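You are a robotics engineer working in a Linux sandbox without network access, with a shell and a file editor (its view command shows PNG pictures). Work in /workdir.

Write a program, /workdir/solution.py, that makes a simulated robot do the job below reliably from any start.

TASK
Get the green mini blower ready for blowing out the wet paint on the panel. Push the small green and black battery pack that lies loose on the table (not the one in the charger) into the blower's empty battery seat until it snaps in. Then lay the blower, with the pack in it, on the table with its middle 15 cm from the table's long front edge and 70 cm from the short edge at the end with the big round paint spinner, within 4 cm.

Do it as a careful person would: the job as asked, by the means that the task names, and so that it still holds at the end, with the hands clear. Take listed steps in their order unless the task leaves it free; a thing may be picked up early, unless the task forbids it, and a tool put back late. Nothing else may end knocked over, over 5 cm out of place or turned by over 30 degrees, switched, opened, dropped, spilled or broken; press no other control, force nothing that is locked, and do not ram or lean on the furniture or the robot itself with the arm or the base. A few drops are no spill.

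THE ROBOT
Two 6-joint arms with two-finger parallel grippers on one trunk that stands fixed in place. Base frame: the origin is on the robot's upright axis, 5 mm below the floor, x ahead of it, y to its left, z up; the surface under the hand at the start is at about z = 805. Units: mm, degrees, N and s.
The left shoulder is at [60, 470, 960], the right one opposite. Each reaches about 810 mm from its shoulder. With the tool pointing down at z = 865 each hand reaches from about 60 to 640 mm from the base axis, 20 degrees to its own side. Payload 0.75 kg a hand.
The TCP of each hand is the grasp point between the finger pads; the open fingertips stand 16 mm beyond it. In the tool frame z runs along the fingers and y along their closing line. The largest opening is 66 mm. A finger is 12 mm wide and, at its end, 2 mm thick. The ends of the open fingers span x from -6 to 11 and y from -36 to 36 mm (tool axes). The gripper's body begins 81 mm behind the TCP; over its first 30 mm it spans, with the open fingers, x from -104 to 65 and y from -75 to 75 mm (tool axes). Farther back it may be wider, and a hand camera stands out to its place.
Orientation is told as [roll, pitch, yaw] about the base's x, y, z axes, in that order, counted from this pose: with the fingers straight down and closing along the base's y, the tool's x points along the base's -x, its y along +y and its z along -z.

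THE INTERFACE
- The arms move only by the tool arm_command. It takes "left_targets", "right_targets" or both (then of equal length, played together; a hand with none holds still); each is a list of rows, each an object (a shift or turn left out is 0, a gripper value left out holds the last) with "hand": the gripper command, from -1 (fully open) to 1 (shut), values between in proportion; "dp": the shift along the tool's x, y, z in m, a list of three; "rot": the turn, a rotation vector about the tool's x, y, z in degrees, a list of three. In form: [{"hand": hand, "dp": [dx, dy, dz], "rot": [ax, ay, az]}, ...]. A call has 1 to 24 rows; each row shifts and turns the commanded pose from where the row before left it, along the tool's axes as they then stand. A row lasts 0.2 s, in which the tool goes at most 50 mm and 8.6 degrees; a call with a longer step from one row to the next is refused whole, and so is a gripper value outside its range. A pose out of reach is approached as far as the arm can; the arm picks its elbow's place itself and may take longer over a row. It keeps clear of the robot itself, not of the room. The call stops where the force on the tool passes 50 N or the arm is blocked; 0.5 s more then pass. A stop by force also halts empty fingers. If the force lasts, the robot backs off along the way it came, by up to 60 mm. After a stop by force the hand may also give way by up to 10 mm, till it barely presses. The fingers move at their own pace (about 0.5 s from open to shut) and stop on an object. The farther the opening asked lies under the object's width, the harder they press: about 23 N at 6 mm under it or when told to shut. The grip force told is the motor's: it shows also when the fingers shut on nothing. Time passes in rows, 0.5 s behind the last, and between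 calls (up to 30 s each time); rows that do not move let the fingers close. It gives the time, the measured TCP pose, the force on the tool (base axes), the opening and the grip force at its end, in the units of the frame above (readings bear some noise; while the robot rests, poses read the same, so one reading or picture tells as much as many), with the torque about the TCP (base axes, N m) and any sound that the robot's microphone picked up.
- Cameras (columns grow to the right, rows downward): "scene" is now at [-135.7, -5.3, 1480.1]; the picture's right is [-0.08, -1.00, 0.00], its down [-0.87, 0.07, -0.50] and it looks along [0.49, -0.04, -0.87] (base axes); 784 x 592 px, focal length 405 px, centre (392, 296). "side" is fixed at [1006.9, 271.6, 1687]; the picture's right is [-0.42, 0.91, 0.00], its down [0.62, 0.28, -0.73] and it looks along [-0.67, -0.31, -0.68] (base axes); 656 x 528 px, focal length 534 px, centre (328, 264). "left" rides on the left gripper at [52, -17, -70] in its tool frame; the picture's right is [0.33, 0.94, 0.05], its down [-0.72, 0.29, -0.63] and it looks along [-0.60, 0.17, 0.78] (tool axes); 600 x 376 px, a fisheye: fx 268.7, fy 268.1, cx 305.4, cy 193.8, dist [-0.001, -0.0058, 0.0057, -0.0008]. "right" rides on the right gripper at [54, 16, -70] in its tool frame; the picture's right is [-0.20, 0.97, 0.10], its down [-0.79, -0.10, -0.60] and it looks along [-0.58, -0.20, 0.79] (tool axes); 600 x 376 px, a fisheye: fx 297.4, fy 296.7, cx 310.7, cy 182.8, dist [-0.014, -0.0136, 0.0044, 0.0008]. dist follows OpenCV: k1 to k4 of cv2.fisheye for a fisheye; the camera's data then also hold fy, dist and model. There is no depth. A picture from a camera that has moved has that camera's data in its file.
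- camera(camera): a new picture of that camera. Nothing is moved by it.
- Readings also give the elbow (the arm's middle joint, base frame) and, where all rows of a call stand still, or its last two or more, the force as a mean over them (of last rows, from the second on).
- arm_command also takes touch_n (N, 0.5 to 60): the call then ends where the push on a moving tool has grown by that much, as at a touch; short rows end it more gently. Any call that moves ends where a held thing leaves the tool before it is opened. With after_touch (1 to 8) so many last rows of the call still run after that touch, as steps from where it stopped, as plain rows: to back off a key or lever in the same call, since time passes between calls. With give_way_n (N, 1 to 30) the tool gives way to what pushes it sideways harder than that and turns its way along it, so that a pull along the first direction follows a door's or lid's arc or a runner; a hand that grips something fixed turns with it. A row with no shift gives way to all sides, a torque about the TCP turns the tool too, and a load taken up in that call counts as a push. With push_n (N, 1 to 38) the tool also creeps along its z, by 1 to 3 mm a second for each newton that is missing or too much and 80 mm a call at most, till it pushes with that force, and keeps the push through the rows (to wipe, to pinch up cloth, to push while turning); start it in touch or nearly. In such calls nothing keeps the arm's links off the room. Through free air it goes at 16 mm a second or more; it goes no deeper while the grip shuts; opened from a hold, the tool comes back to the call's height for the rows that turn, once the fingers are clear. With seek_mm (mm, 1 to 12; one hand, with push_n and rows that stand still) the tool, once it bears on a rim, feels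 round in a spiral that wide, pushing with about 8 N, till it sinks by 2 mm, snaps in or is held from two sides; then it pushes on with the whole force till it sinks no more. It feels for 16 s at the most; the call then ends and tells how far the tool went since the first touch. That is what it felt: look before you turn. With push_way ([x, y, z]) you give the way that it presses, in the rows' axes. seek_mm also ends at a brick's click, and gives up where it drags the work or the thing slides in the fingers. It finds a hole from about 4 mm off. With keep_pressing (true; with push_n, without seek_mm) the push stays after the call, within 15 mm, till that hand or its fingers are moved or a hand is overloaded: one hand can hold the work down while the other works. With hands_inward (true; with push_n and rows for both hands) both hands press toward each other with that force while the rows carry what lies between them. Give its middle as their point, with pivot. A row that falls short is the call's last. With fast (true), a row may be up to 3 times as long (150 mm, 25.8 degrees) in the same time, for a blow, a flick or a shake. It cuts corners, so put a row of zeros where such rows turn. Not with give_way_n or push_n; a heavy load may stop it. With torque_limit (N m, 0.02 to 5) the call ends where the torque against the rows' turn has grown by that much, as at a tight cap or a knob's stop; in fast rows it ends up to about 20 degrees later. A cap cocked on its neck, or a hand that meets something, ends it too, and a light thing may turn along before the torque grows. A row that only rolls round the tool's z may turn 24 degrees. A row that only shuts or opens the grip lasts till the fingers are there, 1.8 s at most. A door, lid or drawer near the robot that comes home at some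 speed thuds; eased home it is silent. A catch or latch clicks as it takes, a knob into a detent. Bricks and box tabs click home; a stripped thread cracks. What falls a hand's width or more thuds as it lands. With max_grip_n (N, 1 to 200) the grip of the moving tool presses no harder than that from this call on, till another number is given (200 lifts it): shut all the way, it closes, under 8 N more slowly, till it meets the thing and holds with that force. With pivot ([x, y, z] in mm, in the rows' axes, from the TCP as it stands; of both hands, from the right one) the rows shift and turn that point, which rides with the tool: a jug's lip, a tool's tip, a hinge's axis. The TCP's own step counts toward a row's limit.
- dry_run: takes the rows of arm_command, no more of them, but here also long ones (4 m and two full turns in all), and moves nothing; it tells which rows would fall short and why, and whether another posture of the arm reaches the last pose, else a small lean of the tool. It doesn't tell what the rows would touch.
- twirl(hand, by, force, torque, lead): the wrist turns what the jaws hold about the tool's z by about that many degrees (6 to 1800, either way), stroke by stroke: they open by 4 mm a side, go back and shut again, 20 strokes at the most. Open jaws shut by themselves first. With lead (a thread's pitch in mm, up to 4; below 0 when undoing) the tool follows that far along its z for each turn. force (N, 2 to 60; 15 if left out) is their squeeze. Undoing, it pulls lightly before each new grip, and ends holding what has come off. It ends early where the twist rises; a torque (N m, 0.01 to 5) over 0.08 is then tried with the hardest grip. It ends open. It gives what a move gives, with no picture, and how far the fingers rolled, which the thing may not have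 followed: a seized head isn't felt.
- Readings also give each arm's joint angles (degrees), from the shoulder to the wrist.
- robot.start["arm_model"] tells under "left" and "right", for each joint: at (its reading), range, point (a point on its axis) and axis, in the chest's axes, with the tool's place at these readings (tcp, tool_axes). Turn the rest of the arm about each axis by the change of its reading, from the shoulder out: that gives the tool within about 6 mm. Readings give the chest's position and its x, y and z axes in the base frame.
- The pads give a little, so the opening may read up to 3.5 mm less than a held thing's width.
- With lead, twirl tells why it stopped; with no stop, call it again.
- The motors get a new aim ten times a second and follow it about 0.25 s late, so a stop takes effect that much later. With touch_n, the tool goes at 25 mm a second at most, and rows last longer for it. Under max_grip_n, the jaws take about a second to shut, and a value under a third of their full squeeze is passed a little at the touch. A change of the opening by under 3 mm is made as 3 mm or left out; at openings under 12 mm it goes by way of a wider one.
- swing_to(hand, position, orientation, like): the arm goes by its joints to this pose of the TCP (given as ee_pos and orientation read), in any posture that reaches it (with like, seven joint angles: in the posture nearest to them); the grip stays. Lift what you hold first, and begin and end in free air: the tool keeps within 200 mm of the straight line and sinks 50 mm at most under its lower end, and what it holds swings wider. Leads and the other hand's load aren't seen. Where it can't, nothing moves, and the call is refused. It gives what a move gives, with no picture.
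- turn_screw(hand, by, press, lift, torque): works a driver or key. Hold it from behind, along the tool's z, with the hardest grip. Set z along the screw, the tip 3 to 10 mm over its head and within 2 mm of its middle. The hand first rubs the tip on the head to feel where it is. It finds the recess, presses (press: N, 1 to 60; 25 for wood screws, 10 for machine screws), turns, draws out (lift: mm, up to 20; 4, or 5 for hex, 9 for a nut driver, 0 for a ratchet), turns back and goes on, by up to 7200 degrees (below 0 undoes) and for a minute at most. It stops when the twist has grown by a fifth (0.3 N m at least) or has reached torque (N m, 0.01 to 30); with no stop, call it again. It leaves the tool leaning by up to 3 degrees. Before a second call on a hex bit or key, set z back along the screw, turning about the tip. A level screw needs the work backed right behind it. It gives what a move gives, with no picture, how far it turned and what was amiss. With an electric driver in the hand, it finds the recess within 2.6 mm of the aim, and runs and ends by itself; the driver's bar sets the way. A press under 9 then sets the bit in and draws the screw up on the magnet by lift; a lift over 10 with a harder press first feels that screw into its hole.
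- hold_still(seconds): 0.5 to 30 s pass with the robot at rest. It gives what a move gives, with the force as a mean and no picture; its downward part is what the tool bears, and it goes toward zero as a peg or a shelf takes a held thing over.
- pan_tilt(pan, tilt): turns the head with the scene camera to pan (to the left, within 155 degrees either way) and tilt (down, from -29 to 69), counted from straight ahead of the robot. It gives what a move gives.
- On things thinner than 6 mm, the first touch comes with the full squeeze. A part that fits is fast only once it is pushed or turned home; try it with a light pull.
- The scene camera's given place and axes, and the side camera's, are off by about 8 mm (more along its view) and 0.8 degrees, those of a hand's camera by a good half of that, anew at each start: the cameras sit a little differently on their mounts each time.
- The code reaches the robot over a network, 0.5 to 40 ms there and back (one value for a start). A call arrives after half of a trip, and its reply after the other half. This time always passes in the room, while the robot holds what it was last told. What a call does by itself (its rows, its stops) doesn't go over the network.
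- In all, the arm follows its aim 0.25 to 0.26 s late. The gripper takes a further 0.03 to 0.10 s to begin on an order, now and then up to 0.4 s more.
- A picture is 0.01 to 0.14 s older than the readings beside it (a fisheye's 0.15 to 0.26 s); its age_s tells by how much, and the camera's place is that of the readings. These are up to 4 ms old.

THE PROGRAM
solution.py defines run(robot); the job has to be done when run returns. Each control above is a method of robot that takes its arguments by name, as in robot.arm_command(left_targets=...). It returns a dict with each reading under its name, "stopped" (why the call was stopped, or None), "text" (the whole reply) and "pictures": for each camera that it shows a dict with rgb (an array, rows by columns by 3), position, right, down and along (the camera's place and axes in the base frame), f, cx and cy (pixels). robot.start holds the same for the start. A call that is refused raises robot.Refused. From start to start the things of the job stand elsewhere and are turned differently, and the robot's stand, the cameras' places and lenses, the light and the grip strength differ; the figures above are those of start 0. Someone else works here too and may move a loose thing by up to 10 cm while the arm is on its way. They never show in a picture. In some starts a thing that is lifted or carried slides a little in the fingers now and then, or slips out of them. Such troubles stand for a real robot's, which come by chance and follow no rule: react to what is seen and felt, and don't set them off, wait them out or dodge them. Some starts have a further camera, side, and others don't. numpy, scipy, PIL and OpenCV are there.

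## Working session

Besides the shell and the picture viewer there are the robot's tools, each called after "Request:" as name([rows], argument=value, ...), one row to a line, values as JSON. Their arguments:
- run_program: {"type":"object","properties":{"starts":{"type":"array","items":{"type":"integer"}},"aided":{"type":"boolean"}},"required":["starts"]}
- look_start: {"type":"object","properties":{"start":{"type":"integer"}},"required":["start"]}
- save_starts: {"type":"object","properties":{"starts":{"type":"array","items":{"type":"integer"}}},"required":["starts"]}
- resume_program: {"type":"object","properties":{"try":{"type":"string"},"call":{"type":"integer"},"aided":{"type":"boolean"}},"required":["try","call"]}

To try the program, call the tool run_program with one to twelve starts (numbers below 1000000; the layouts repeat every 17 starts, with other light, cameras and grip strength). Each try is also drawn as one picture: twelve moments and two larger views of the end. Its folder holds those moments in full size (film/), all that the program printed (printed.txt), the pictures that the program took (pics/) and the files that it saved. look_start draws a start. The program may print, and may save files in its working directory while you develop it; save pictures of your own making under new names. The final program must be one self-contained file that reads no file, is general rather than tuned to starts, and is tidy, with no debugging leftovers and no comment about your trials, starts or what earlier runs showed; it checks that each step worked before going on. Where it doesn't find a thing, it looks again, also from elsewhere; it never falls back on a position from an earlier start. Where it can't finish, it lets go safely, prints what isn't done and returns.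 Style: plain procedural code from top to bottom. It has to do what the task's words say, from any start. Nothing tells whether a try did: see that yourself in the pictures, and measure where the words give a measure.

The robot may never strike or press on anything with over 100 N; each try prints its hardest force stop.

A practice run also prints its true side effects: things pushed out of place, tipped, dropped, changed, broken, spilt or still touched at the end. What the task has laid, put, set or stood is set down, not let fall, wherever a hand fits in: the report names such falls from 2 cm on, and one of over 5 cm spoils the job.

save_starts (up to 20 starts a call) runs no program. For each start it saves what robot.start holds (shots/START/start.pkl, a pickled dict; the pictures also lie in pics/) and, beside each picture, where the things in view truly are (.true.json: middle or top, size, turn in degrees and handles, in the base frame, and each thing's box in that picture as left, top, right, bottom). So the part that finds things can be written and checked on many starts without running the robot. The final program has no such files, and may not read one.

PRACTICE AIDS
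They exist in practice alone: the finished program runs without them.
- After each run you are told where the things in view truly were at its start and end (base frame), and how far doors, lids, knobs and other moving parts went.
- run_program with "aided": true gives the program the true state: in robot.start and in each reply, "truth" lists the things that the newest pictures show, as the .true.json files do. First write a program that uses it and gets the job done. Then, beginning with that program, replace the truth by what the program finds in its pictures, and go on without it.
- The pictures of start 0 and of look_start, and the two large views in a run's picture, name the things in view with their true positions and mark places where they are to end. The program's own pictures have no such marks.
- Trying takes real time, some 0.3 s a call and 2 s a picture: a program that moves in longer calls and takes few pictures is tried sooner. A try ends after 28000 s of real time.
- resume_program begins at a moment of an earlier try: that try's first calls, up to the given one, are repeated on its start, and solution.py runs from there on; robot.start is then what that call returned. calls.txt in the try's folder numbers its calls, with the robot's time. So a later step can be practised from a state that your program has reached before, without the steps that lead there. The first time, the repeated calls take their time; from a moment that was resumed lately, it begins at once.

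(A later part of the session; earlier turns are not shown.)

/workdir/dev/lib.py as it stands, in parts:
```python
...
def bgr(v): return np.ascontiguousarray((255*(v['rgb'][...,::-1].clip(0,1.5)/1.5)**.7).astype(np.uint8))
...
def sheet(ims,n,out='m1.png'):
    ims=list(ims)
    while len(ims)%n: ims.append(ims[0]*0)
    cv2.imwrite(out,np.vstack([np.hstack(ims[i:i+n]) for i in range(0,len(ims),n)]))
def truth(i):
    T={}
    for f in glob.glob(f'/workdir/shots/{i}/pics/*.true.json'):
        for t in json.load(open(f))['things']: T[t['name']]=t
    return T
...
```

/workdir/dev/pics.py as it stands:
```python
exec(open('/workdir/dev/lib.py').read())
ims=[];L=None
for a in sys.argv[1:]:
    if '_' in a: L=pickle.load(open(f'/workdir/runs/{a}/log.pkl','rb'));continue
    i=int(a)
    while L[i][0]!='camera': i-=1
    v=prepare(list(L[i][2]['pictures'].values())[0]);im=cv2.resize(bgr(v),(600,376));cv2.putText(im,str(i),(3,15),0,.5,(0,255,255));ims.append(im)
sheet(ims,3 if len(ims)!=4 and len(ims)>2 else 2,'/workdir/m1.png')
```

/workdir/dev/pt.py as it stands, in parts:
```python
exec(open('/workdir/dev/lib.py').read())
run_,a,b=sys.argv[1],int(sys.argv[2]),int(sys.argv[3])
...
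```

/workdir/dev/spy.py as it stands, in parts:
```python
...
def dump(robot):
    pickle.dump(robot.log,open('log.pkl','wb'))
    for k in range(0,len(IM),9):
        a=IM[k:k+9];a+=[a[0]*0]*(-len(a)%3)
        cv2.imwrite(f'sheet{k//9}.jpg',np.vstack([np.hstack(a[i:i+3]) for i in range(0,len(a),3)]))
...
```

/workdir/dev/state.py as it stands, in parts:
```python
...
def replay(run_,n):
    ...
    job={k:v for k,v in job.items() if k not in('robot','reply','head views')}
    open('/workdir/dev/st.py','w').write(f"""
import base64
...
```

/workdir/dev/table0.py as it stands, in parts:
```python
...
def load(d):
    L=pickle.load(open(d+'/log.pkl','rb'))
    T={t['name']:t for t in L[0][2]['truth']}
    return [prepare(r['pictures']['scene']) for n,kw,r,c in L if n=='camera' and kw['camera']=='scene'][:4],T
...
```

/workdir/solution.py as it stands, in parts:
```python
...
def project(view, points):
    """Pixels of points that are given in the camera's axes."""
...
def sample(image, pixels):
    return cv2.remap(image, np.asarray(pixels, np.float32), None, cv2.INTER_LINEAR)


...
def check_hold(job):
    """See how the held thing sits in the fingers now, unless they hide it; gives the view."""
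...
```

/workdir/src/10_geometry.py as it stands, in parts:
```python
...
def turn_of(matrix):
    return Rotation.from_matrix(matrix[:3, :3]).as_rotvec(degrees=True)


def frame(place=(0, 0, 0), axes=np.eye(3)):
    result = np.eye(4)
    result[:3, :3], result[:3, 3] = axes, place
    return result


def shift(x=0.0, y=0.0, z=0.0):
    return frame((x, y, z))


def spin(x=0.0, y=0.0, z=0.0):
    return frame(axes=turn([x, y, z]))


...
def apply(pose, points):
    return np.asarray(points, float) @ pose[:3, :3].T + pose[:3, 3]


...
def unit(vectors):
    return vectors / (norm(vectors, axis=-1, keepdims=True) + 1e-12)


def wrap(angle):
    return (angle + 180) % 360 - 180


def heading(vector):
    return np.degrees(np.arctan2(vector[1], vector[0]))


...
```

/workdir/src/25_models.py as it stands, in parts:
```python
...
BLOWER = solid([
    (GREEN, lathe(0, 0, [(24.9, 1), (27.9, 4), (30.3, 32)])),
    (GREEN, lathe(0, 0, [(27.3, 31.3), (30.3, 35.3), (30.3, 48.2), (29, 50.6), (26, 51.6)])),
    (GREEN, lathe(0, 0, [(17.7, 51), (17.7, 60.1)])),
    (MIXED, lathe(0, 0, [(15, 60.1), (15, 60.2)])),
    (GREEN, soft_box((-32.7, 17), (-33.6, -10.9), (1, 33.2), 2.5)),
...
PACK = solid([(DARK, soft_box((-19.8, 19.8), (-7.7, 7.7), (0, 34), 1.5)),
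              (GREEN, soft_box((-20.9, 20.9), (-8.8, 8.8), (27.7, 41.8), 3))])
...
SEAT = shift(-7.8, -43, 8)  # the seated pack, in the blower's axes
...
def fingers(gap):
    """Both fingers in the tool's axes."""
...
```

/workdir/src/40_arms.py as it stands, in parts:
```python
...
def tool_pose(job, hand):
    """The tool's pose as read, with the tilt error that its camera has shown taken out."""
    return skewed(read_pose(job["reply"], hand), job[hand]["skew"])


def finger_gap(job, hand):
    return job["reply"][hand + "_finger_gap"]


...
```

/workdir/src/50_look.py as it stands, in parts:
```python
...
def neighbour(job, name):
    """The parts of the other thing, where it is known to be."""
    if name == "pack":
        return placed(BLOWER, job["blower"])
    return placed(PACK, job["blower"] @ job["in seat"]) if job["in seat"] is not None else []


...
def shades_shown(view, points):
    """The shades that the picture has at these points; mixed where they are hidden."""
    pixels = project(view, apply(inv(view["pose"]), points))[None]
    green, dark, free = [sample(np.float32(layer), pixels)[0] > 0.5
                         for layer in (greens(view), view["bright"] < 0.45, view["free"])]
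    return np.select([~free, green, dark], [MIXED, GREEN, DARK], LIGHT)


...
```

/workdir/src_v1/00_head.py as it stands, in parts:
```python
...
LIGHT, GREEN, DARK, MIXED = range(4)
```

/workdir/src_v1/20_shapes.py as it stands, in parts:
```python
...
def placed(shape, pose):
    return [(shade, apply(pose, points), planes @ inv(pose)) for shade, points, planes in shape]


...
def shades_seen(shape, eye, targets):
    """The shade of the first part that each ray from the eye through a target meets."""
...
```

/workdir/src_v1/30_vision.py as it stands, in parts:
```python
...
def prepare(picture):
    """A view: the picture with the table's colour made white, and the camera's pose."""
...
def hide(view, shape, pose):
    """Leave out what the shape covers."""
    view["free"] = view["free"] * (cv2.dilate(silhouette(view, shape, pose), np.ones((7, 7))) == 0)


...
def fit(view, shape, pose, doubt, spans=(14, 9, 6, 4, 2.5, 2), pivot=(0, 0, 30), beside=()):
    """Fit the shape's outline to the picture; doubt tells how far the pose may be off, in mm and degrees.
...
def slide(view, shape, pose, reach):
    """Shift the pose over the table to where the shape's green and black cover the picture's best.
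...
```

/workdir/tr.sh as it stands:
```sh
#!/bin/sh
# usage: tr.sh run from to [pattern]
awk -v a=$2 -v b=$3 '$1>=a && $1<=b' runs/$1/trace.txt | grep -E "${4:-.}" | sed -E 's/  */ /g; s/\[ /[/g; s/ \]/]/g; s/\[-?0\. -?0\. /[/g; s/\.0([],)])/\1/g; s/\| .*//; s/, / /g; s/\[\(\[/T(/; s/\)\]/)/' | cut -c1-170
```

View /workdir/m1.png

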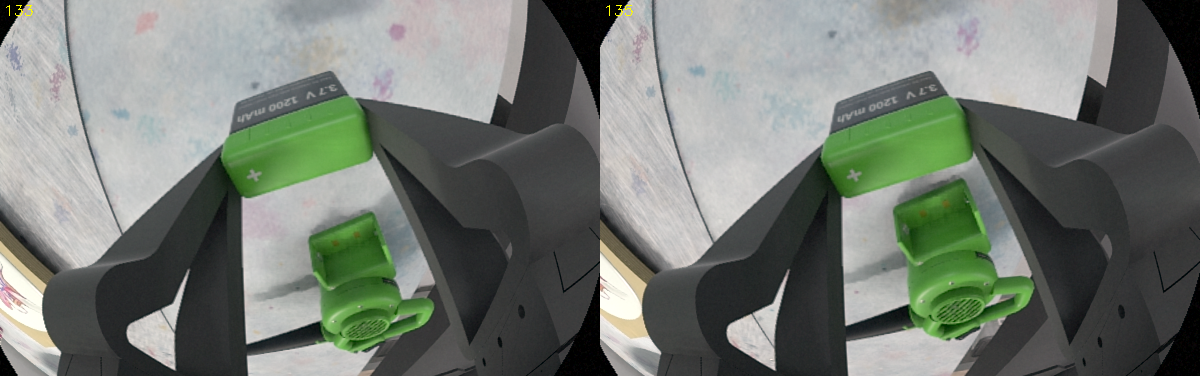

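```bash
cd /workdir && ./tr.sh 016_start14 218 230 ; python3 dev/pics.py 016_start14 196 209; cat /tmp/c1.txt /tmp/c2.txt
```

```text
218 search blower hand 0.83 [412.4 -153.9 786.6] [-0.4 -0.2 24.2] T(446 -148 822] 20 0) 
218 seat 0.94 score 0.140 [-0.9 -0.8 1.1] [0.6 1. -0.3] top [-0.2 -1.3 1.1] TRUE mid [-0.] tilt 0
218 track right blower 0.95 [411.6 -153.1 787.] [24.1] skew [2.9 3.] T(446 -148 822] 20 0)
218 TAKE blower right width 49 lean 30 roll -0 cost 5.3 [419.1 -156.3 786.6] [19.7] -> [368.8 141.6 787.] [-5.8]
221 track right blower 0.95 [404.5 -155.5 784.8] [24.1] skew [3.3 2.6] T(446 -148 822] 20 0)
223 track right blower 0.95 [405.8 -154.8 785.3] [24.4] skew [3. 2.6] T(446 -148 822] 20 0)
223 homed [1.5 -2.9 1.4] [-0.1 0.2 0.3]
226 track right blower 0.81 [406.5 -154.7 785.7] [24.5] skew [3. 2.8] T(446 -148 822] 20 0)
226 homed [0.7 -0.4 0.8] [-0.2 0. -0.3]
228 track right blower 0.80 [407. -155. 786.2] [24.5] skew [3.6 2.9] T(446 -148 822] 20 0)
228 homed [0.6 -0.8 1.] [0. 0.4 -0.4]
229 gap 49.3 26.9
```

View /workdir/m1.png

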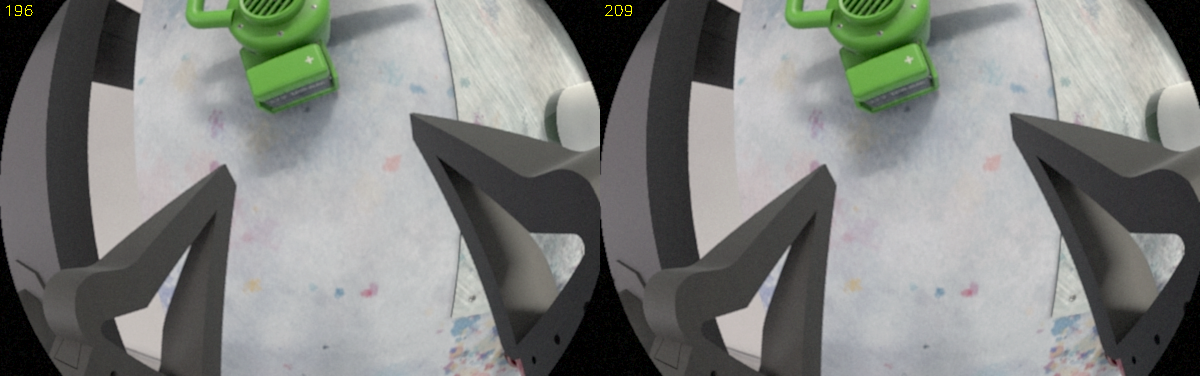

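```bash
cd /workdir && export OMP_NUM_THREADS=1 OPENBLAS_NUM_THREADS=1 && cat > /tmp/a.py <<'EOF'
exec(open('/workdir/dev/lib.py').read())
sys.path.insert(0,'/workdir/dev')
from state import replay
job,L=replay('016_start14',195)
job.pop('robot')
pickle.dump((job,L[196]),open('/tmp/j14.pkl','wb'))
EOF
time python3 /tmp/a.py; cat /tmp/c1.txt /tmp/c2.txt; cat > /tmp/b.py <<'EOF'
exec(open('/workdir/dev/lib.py').read())
job,l=pickle.load(open('/tmp/j14.pkl','rb'));hand='right'
view=prepare(l[2]['pictures'][hand]);view["pose"] = tool_pose(job, hand) @ job[hand]["mount"];hide(view, fingers(finger_gap(job, hand)), tool_pose(job, hand))
f=lambda T:(T[:3,3],turn_of(T))
b=neighbour(job,'blower');print(f(job['blower']))
p,s=fit(view,BLOWER,job['blower'],(5,5,5,1.2,1.2,3),beside=b);print(f(p),s)
for r in (0,-8,8):
    st,m=slide(view,BLOWER,shift(z=r)@job['blower'],25);print('slide',f(st),m)
    p,s=fit(view,BLOWER,st,(8,8,8,2,2,6),beside=b);print(f(p),s)
    p,s=fit(view,BLOWER+placed(PACK,SEAT),st,(8,8,8,2,2,6));print('   joint',f(p),s)
EOF
python3 /tmp/b.py
```

```text
(array([ 419.34, -156.48,  786.28]), array([-0.  ,  0.  , 19.73]))
(array([ 415.24, -159.93,  786.4 ]), array([-0.02, -0.24, 22.2 ])) 0.10526315789473684
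slide (array([ 402.48, -143.46,  786.28]), array([-0.  ,  0.  , 19.73])) 0.7644941806793213
(array([ 404.33, -147.38,  785.49]), array([ 0.16, -1.38, 20.37])) 0.2672955974842767
   joint (array([ 404.51, -146.55,  786.12]), array([-0.3 , -2.27, 20.86])) 0.4010416666666667
slide (array([ 400.82, -139.86,  778.28]), array([-0.  ,  0.  , 19.73])) 0.7635989785194397
(array([ 404.24, -147.36,  784.7 ]), array([-0.12, -1.28, 20.26])) 0.2531645569620253
   joint (array([ 404.41, -146.96,  787.07]), array([-0.74, -1.59, 21.11])) 0.38974358974358975
slide (array([ 404.33, -144.45,  794.28]), array([-0.  ,  0.  , 19.73])) 0.7530949711799622
(array([ 404.98, -148.43,  795.37]), array([-1.04, -1.01, 23.65])) 0.2578125
   joint (array([ 404.58, -146.52,  786.72]), array([ 0.09, -2.3 , 20.93])) 0.3743016759776536
real	0m40.944s
user	0m26.073s
sys	0m0.296s
```

```bash
cd /workdir && sleep 120; cat /tmp/c1.txt /tmp/c2.txt; ls data; pgrep -f collect.py
```

```text
016_start22 5 184 183
016_start23 2 72 71
016_start24 16 557 556
016_start26 3 101 100
016_start28 7 247 246
016_start30 12 347 346
016_start14.pkl
016_start17.pkl
016_start18.pkl
016_start22.pkl
016_start23.pkl
016_start24.pkl
016_start25.pkl
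016_start26.pkl
016_start28.pkl
016_start30.pkl
4546
```

```bash
cd /workdir && export OMP_NUM_THREADS=1 OPENBLAS_NUM_THREADS=1; while pgrep -f dev/collect.py >/dev/null; do sleep 3; [ $((n+=1)) -gt 50 ] && break; done; cat /tmp/c1.txt | tail -3; cat > dev/t5.py <<'EOF'
exec(open('/workdir/dev/lib.py').read())
HALF_IN = SEAT @ shift(0, -3, 10.5) @ spin(x=-14)
def rel(T):
    T={t['name']:t for t in T};b,p=T.get('mini blower'),T.get('battery pack')
    if not(b and p): return np.array([999,0,0]),0
    B=frame(b['centre'])@spin(z=b['yaw'])@shift(-30.5,4,-30.5)
    return (apply(inv(B@SEAT),p['centre'])-[0,0,21]).round(),p['tilt']
rows=[]
for f in sorted(glob.glob('data/0*.pkl')):
    for d in pickle.load(open(f,'rb')):
        view=prepare(d['pic']);view['pose']=d['pose'];view['free']=np.float32(d['free']);B=d['blower']
        eye=apply(inv(B),view['pose'][:3,3])
        points=apply(SEAT,np.random.default_rng(0).uniform((-25,-25,0),(25,18,55),(4000,3)))
        shown=shades_shown(view,apply(B,points));empty=shades_seen(BLOWER,eye,points)
        def sc(st):
            best=(-9,0,0)
            for a in(-2,0,2):
                drawn=shades_seen(BLOWER+placed(PACK,shift(a)@st),eye,points);k=(drawn!=empty)&(shown!=MIXED)&(empty!=MIXED)
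                g=int((shown==drawn)[k].sum())-int((shown==empty)[k].sum());best=max(best,(g/(k.sum()+60),g,k.sum()))
            return best
        m,t=rel(d['truth']);e=eye-apply(SEAT,(0,0,30))
        rows.append((norm(m)<35,t,d['run'][2:],d['call'],m,'view %d %d'%(np.degrees(np.arccos(unit(e)[2])),wrap(heading(e)+90)),np.array([sc(s)[0] for s in(SEAT,SEAT@shift(z=10),HALF_IN)]),sc(SEAT)[2],max(range(-8,25,2),key=lambda l:sc(SEAT@spin(x=l))[1]) if norm(m)<35 else 0))
E=sorted([r for r in rows if not r[0]],key=lambda r:-r[6].max());print(len(E))
for r in E[:8]: print(*r)
F=sorted([r for r in rows if r[0] and r[1]>50],key=lambda r:-r[6].max())
for r in F[:3]: print(*r)
S=sorted([r for r in rows if r[0] and r[1]<50],key=lambda r:r[6].max());print(len(S))
for r in S[:6]+S[-2:]: print(*r)
print([(r[1],r[-1]) for r in S])
EOF
python3 dev/t5.py
```

```text
016_start19 16 564 563
016_start21 2 65 64
012_start14 16 410 409
59
False 0 6_start23 22 [-203.  167.   -8.] view 5 60 [ 0.06  0.06 -0.74] 70 0
False 0 6_start25 44 [-134. -263.   -8.] view 18 -2 [-0.63 -0.57 -0.76] 436 0
False 0 6_start30 166 [ -13. -120.   -8.] view 25 -13 [-0.61 -0.69 -0.81] 534 0
False 0 6_start30 22 [-107.   87.   -8.] view 25 55 [-0.64 -0.72 -0.84] 400 0
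False 0 2_start14 107 [-51. -67.  -8.] view 30 -52 [-0.65 -0.73 -0.81] 521 0
False 0 2_start14 99 [-51. -67.  -8.] view 17 0 [-0.65 -0.68 -0.84] 445 0
False 0 6_start18 22 [ 188. -163.   -8.] view 21 -13 [-0.65 -0.68 -0.84] 528 0
False 0 6_start18 154 [ 39. -72.  -8.] view 24 -17 [-0.67 -0.67 -0.8 ] 625 0
True 104 6_start19 142 [  2. -19. -14.] view 33 -1 [0.9  0.33 0.04] 825 -4
True 101 6_start19 183 [  2. -26. -16.] view 33 -1 [ 0.39 -0.34 -0.46] 818 8
True 101 6_start19 204 [  2. -26. -16.] view 34 16 [ 0.26 -0.43 -0.51] 848 8
60
True 11 2_start14 272 [-1. -3.  0.] view 18 -5 [-0.66 -0.75 -0.84] 450 12
True 11 2_start14 323 [-1. -3.  0.] view 18 -6 [-0.66 -0.76 -0.84] 451 12
True 11 2_start14 164 [-1. -4.  0.] view 19 -14 [-0.66 -0.73 -0.83] 446 12
True 11 2_start14 257 [-1. -3.  0.] view 17 -9 [-0.64 -0.74 -0.83] 442 12
True 11 2_start14 390 [-1. -3.  0.] view 18 -4 [-0.64 -0.75 -0.84] 450 12
True 11 2_start14 341 [-1. -3.  0.] view 18 -5 [-0.6  -0.75 -0.82] 450 12
True 2 6_start18 281 [-0.  0.  0.] view 32 -30 [ 0.83  0.05 -0.19] 717 0
True 0 6_start17 412 [-0.  1.  0.] view 26 -2 [ 0.85  0.14 -0.15] 659 0
[(11, 12), (11, 12), (11, 12), (11, 12), (11, 12), (11, 12), (11, 12), (11, 12), (11, 12), (11, 12), (11, 12), (1, 4), (11, 8), (0, 0), (1, 4), (1, 4), (0, 2), (1, 2), (0, 2), (0, 4), (1, 2), (0, 2), (1, 2), (0, 0), (0, 0), (0, 0), (0, 0), (0, 0), (0, 0), (0, 0), (0, 2), (0, 0), (1, 0), (0, 2), (0, 0), (0, 0), (0, 2), (0, 0), (1, 2), (0, 0), (0, 0), (0, 0), (0, 0), (0, 0), (0, 0), (0, 2), (0, 0), (0, 0), (0, 2), (0, 2), (2, 2), (1, 2), (0, 0), (0, 2), (0, 0), (2, 0), (0, 0), (2, 0), (2, 0), (0, 0)]
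```

```bash
cd /workdir && ./tr.sh 016_start19 560 960 'TAKE pack|SETB|search pack|hold|track right pack| seat .*None' | cut -c1-150 | tail -42
```

```text
811 track right pack 0.51 0.52 0.53 0.53 [372.3 -31.1 809.3] [89.8 -7.2 -7.3] skew [8.3 -2.4] T(376 -57 816] -12 88)
813 track right pack 0.51 0.51 0.50 0.51 [372.4 -31.6 808.5] [89.8 -7. -7.] skew [8.3 -2.7] T(376 -57 816] -12 88)
815 track right pack 0.66 0.71 0.71 0.71 [370.9 -35.3 808.2] [89.8 -6.5 -6.5] skew [4.4 -0.6] T(376 -57 816] -12 88)
817 track right pack 0.53 0.54 0.32 0.54 [368.1 -34.1 808.9] [89.8 -6.1 -6.1] skew [3.5 -1.2] T(376 -57 816] -12 88)
817 !! SETBACK home_in the right hand does not come to rest at the pack
829 seat 0.53 score -0.000 None TRUE mid [-27. -38. -20.] tilt 88
834 search pack head 0.90 [371.2 -33.6 822.9] [66.7 70.9 -66.5] 
836 search pack hand 0.75 [375.6 -67.5 776.1] [0.1 -1.5 171.1] T(376 -57 816] -12 88) 
838 search pack hand 0.75 [375.5 -67.9 776.2] [-0. -1.5 171.1] T(376 -57 816] -12 88) 
840 search pack hand 0.50 [376.4 -61.6 842.6] [14.7 179.4 0.] T(376 -57 816] -12 88) 
842 search pack hand 0.00 None T(376 -57 816] -12 88) 
844 search pack hand 0.61 [375.5 -68.2 777.9] [0.2 0. -9.3] T(376 -57 816] -12 88) 
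847 search pack hand 0.67 [364.7 -41.7 812.5] [89.5 -13.5 -11.5] T(376 -57 816] -12 88) 
847 TAKE pack right width 40 lean 45 roll 0 cost 3.3 [361.9 -41.7 812.3] [89.4 -12.5 -12.5] -> [364.7 -114.2 800.1] [60.6]
851 !! SETBACK track a thing does not rest level
862 seat 0.47 score -0.000 None TRUE mid [-27. -38. -20.] tilt 88
867 search pack head 0.90 [370.7 -33.5 823.1] [66.2 71.5 -67.2] 
869 search pack hand 0.75 [375.9 -68.2 776.8] [0.1 -1.3 170.7] T(376 -57 816] -12 88) 
871 search pack hand 0.76 [376.4 -68.3 775.8] [0.7 -1.2 -10.9] T(376 -57 816] -12 88) 
873 search pack hand 0.48 [376.5 -61.4 842.5] [179.3 -15.5 -0.] T(376 -57 816] -12 88) 
875 search pack hand 0.00 None T(376 -57 816] -12 88) 
877 search pack hand 0.62 [375.4 -68.1 777.5] [0.4 0.1 -9.6] T(376 -57 816] -12 88) 
881 search pack hand 0.65 [364.5 -43.6 811.2] [89.8 -13.2 -11.4] T(376 -57 816] -12 88) 
881 TAKE pack right width 40 lean 45 roll 0 cost 3.3 [361.9 -44.1 811.7] [89.4 -12.3 -12.3] -> [364.7 -114.2 799.8] [60.6]
885 track right pack 0.52 0.52 0.46 0.55 [355.4 -42.2 814.] [89.6 -9.7 -9.7] skew [1.8 7.9] T(376 -57 816] -12 88)
887 track right pack 0.54 0.77 0.77 0.54 [363.9 -32.4 809.6] [89.8 -6.3 -6.3] skew [6.5 0.1] T(376 -57 816] -12 88)
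889 track right pack 0.78 0.77 0.77 0.78 [369. -32.9 810.4] [89.8 -6.6 -6.6] skew [7.4 0.9] T(376 -57 816] -12 88)
891 track right pack 0.77 0.78 0.78 0.80 [369.3 -32.6 811.] [89.8 -7. -7.] skew [8. 2.1] T(376 -57 816] -12 88)
894 track right pack 0.52 0.51 0.53 0.67 [369.8 -34.4 809.6] [89.8 -6.9 -6.9] skew [6.3 2.8] T(376 -57 816] -12 88)
896 track right pack 0.73 0.71 0.71 0.74 [368.6 -34.8 809.] [89.8 -6.7 -6.7] skew [5.9 2.4] T(376 -57 816] -12 88)
898 track right pack 0.52 0.57 0.57 0.58 [370.3 -33.8 808.4] [89.8 -6.6 -6.6] skew [4.9 -6.5] T(376 -57 816] -12 88)
901 !! SETBACK check_hold the pack has shifted in the fingers
923 seat 0.59 score -0.000 None TRUE mid [-28. -37. -20.] tilt 88
928 search pack head 0.83 [385.8 -31.6 818.4] [87. 56.8 -88.5] 
930 search pack hand 0.69 [373.5 -63.1 776.9] [0.7 0.4 -19.5] T(376 -53 816] -19 88) 
932 search pack hand 0.68 [373.3 -63.6 776.9] [0.5 -0. -19.6] T(376 -53 816] -19 88) 
934 search pack hand 0.50 [370.4 -62.5 784.7] [-0.1 0.6 -16.9] T(376 -53 816] -19 88) 
936 search pack hand 0.00 None T(376 -53 816] -19 88) 
938 search pack hand 0.75 [374.1 -61.4 775.2] [1.2 -0.4 -17.] T(376 -53 816] -19 88) 
941 search pack hand 0.65 [369.2 -42.4 809.1] [88. -20. -23.7] T(376 -53 816] -19 88) 
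941 TAKE pack right width 40 lean -22 roll 0 cost 9.2 [374.2 -43.6 811.] [88.1 -21.9 -21.9] -> [371.7 -94.4 806.9] [89.1 -15.2 -15.2]
944 !! SETBACK track a thing does not rest level
```

Request:
save_starts(starts=[100,101,102,103,104,105,106,107,108,109,110,111,112,113,114,115,116,117,118,119])

```text
shots/100: start.pkl, pics/000_scene.true.json, pics/000_right.true.json, pics/000_left.true.json, pics/000_side.true.json
shots/101: start.pkl, pics/000_scene.true.json, pics/000_right.true.json, pics/000_left.true.json, pics/000_side.true.json
shots/102: start.pkl, pics/000_scene.true.json, pics/000_right.true.json, pics/000_left.true.json, pics/000_side.true.json
shots/103: start.pkl, pics/000_scene.true.json, pics/000_right.true.json, pics/000_left.true.json, pics/000_side.true.json
shots/104: start.pkl, pics/000_scene.true.json, pics/000_right.true.json, pics/000_left.true.json, pics/000_side.true.json
shots/105: start.pkl, pics/000_scene.true.json, pics/000_right.true.json, pics/000_left.true.json, pics/000_side.true.json
shots/106: start.pkl, pics/000_scene.true.json, pics/000_right.true.json, pics/000_left.true.json, pics/000_side.true.json
shots/107: start.pkl, pics/000_scene.true.json, pics/000_right.true.json, pics/000_left.true.json, pics/000_side.true.json
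shots/108: start.pkl, pics/000_scene.true.json, pics/000_right.true.json, pics/000_left.true.json, pics/000_side.true.json
shots/109: start.pkl, pics/000_scene.true.json, pics/000_right.true.json, pics/000_left.true.json, pics/000_side.true.json
shots/110: start.pkl, pics/000_scene.true.json, pics/000_right.true.json, pics/000_left.true.json, pics/000_side.true.json
shots/111: start.pkl, pics/000_scene.true.json, pics/000_right.true.json, pics/000_left.true.json, pics/000_side.true.json
shots/112: start.pkl, pics/000_scene.true.json, pics/000_right.true.json, pics/000_left.true.json, pics/000_side.true.json
shots/113: start.pkl, pics/000_scene.true.json, pics/000_right.true.json, pics/000_left.true.json, pics/000_side.true.json
shots/114: start.pkl, pics/000_scene.true.json, pics/000_right.true.json, pics/000_left.true.json, pics/000_side.true.json
shots/115: start.pkl, pics/000_scene.true.json, pics/000_right.true.json, pics/000_left.true.json, pics/000_side.true.json
shots/116: start.pkl, pics/000_scene.true.json, pics/000_right.true.json, pics/000_left.true.json, pics/000_side.true.json
shots/117: start.pkl, pics/000_scene.true.json, pics/000_right.true.json, pics/000_left.true.json, pics/000_side.true.json
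shots/118: start.pkl, pics/000_scene.true.json, pics/000_right.true.json, pics/000_left.true.json, pics/000_side.true.json
shots/119: start.pkl, pics/000_scene.true.json, pics/000_right.true.json, pics/000_left.true.json, pics/000_side.true.json
```

```bash
cd /workdir && python3 - <<'EOF'
exec(open('/workdir/dev/lib.py').read())
for i in sorted([int(x.split('/')[-1]) for x in glob.glob('shots/*')],key=lambda i:(i%17,i)):
    T=truth(i)
    if 'battery pack' not in T: print(i,'no pack');continue
    p,b=T['battery pack'],T['mini blower'];print(i%17,i,np.int32(p['centre'][:2]),int(p['yaw']),p.get('tilt'),np.int32(b['centre'][:2]),int(b['yaw']),b.get('tilt'),end=' | ' if i<100 else '\n')
EOF
python3 dev/pics.py 016_start19 836 847 851 887 891 898
```

```text
0 0 [ 403 -230] -60 0 [357 -77] 133 0 | 0 17 [ 403 -230] -60 0 [357 -77] 133 0 | 0 102 [ 403 -230] -60 0 [357 -77] 133 0
0 119 [ 403 -230] -60 0 [357 -77] 133 0
1 1 [ 506 -223] -82 0 [534  27] -43 0 | 1 18 [ 506 -223] -82 0 [534  27] -43 0 | 1 103 [ 506 -223] -82 0 [534  27] -43 0
2 2 [ 338 -256] -107 0 [282  44] -134 0 | 2 19 [ 338 -256] -107 0 [282  44] -134 0 | 2 104 [ 338 -256] -107 0 [282  44] -134 0
3 3 [ 466 -174] -68 0 [396  56] -172 0 | 3 105 [ 466 -174] -68 0 [396  56] -172 0
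4 4 [ 364 -295] -128 0 [347 -42] 99 0 | 4 106 [ 364 -295] -128 0 [347 -42] 99 0
5 5 [ 400 -180] -58 0 [357 -25] -134 0 | 5 107 [ 401 -180] -58 0 [357 -25] -134 0
6 6 [ 419 -263] -64 0 [401 -40] 132 0 | 6 108 [ 419 -263] -64 0 [401 -40] 132 0
7 7 [ 391 -282] -140 0 [382 -12] 83 0 | 7 109 [ 391 -282] -140 0 [382 -12] 83 0
8 8 [ 369 -253] -99 0 [438  31] 22 0 | 8 110 [ 369 -253] -99 0 [438  31] 22 0
9 9 [ 411 -224] -113 0 [418 -25] 96 0 | 9 111 [ 411 -224] -113 0 [418 -25] 96 0
10 10 [ 533 -180] -40 0 [583 -15] 27 0 | 10 112 [ 533 -180] -40 0 [583 -15] 27 0
11 11 [ 397 -125] -84 0 [447  43] 96 0 | 11 113 [ 397 -125] -84 0 [447  43] 96 0
12 12 [ 400 -211] -74 0 [384 -75] -80 0 | 12 114 [ 400 -211] -74 0 [384 -75] -80 0
13 13 [ 370 -213] -42 0 [371 -60] 108 0 | 13 115 [ 370 -213] -42 0 [371 -60] 108 0
14 14 [ 426 -283] -57 0 [438  14] -70 0 | 14 116 [ 426 -283] -57 0 [438  14] -70 0
15 15 [ 427 -247] -49 0 [433  -1] 85 0 | 15 100 [ 427 -247] -49 0 [433  -1] 85 0
15 117 [ 428 -246] -49 0 [433  -1] 85 0
16 16 [ 415 -141] -108 0 [410  83] -103 0 | 16 101 [ 415 -141] -108 0 [410  83] -103 0
16 118 [ 415 -141] -108 0 [410  83] -103 0
```

View /workdir/m1.png

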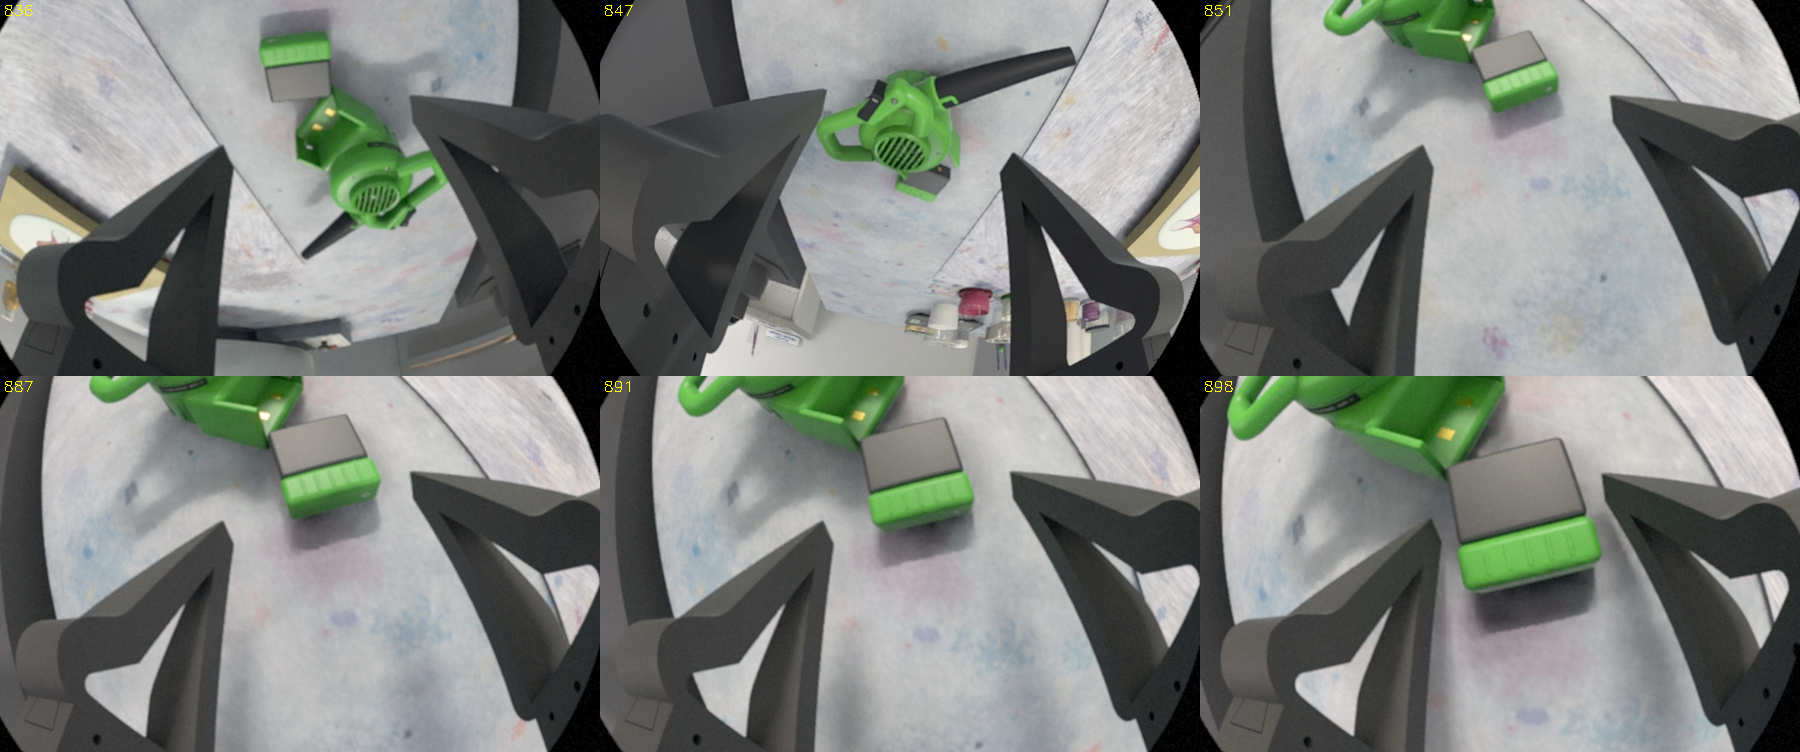

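```bash
cd /workdir && export OMP_NUM_THREADS=1 OPENBLAS_NUM_THREADS=1 && cat > dev/collect2.py <<'EOF'
"""collect2.py RUN FROM : replay a run and save (job, view) at each search / track / check_hold."""
import sys,pickle,os,copy,numpy as np
run_=sys.argv[1];first=int(sys.argv[2]);last=int(sys.argv[3]) if len(sys.argv)>3 else 9999
L=pickle.load(open(f'/workdir/runs/{run_}/log.pkl','rb'))
src=open(f'/workdir/runs/{run_}/solution.py').read().split('import pickle\n')[0]
G={};exec(src,G);D=[]
class Stop(BaseException): pass
class Fake:
    start=L[0][2];i=0
    class Refused(Exception): pass
    def __getattr__(s,name):
        def f(**k):
            s.i+=1
            if s.i>=len(L) or L[s.i][0]!=name or s.i>last: raise Stop
            return L[s.i][2]
        return f
R=Fake();G['print']=lambda *a:None
def keep(kind,job,view,**k):
    if R.i>=first: D.append(dict(k,kind=kind,run=run_,call=R.i,pic=list(L[R.i][2]['pictures'].values())[0],pose=view['pose'].copy(),free=view['free']>0,truth=L[R.i][2].get('truth'),job=copy.deepcopy({a:b for a,b in job.items() if a not in('robot','head views','reply')}),reply={a:b for a,b in job['reply'].items() if a!='pictures'}))
s,t=G['search'],G['track']
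G['search']=lambda job,view,name,doubt:(keep('search',job,view,name=name,doubt=doubt),s(job,view,name,doubt))[1]
G['track']=lambda job,hand,view,name:(keep('track',job,view,name=name,hand=hand),t(job,hand,view,name))[1]
try: G['run'](R)
except Stop: pass
pickle.dump(D,open(f'/workdir/data/v_{run_}.pkl','wb'));print(run_,len(D),R.i)
EOF
(python3 dev/collect2.py 016_start19 700 &  (python3 dev/collect2.py 016_start22 0; python3 dev/collect2.py 016_start25 0 135;  python3 dev/collect2.py 016_start14 0 230;python3 dev/collect2.py 016_start18 0 150 ); wait)
cat >> dev/lib.py <<'EOF'

def load_view(d):
    view=prepare(d['pic']);view['pose']=d['pose'].copy();view['free']=np.float32(d['free'])
    import copy
    return dict(copy.deepcopy(d['job']),reply=d['reply']),view
def fmt(T): return f'{T[:3,3].round(1)} {turn_of(T).round(1)}' if T is not None else None
EOF
cat > /tmp/b.py <<'EOF'
exec(open('/workdir/dev/lib.py').read())
D=pickle.load(open('/workdir/data/v_016_start19.pkl','rb'));ims=[]
E=edges;last={}
def edges(view,pixels,normals,green,span):
    r=E(view,pixels,normals,green,span);last.update(p=pixels,t=r[0],f=r[1]);return r
for d in D:
    if d['kind']=='track' and d['call'] in(851,885,887,891,894,898):
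        job,view=load_view(d);b=neighbour(job,'pack')
        p,s=fit(view,PACK,slide(view,PACK,job['pack'],25)[0],(8,8,8,2,2,6),beside=b)
        c=last['p'].mean(0);sc=3 if d['call']<894 else 1.8;M=np.array([[sc,0,200-c[0]*sc],[0,sc,200-c[1]*sc]]);im=cv2.warpAffine(bgr(view),M,(400,400),flags=cv2.INTER_CUBIC)
        for a,t,f in zip(last['p'],last['t'],last['f']): cv2.circle(im,tuple(np.int32(M@[*a,1])),1,(255,255,0) if f and norm(a-t)<1.5 else (0,0,255),-1)
        ims.append(im);print(d['call'],fmt(p),s,sample(view['bright'],project(view,apply(inv(view['pose'])@p,[(0,7.7,14),(30,-8,14),(-30,-8,14)]))[None]))
sheet(ims,3,'/workdir/m1.png')
EOF
python3 /tmp/b.py
```

```text
016_start22 34 185
016_start25 38 136
016_start14 52 231
016_start18 37 151
016_start19 94 948
851 [362.8 -39.5 811.1] [ 87.3 -17.7  -4.6] 0.5045045045045045 [[0.74 1.04 0.44]]
885 [361.1 -41.3 812.8] [ 88.5 -14.7  -6. ] 0.5213675213675214 [[0.75 1.02 0.44]]
887 [358.7 -35.6 801.5] [ 84.1  -1.1 -11.5] 0.7724137931034483 [[0.73 0.95 0.44]]
891 [370.1 -32.9 810.3] [89.2 -7.8 -6.1] 0.7756410256410257 [[0.6  0.95 0.48]]
894 [370.7 -31.4 809.7] [90.1 -8.2 -5.9] 0.506578947368421 [[0.58 0.94 0.44]]
898 [369.4 -33.6 806.9] [ 89.   -2.1 -11.6] 0.5657142857142857 [[0.6  0.84 0.37]]
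```

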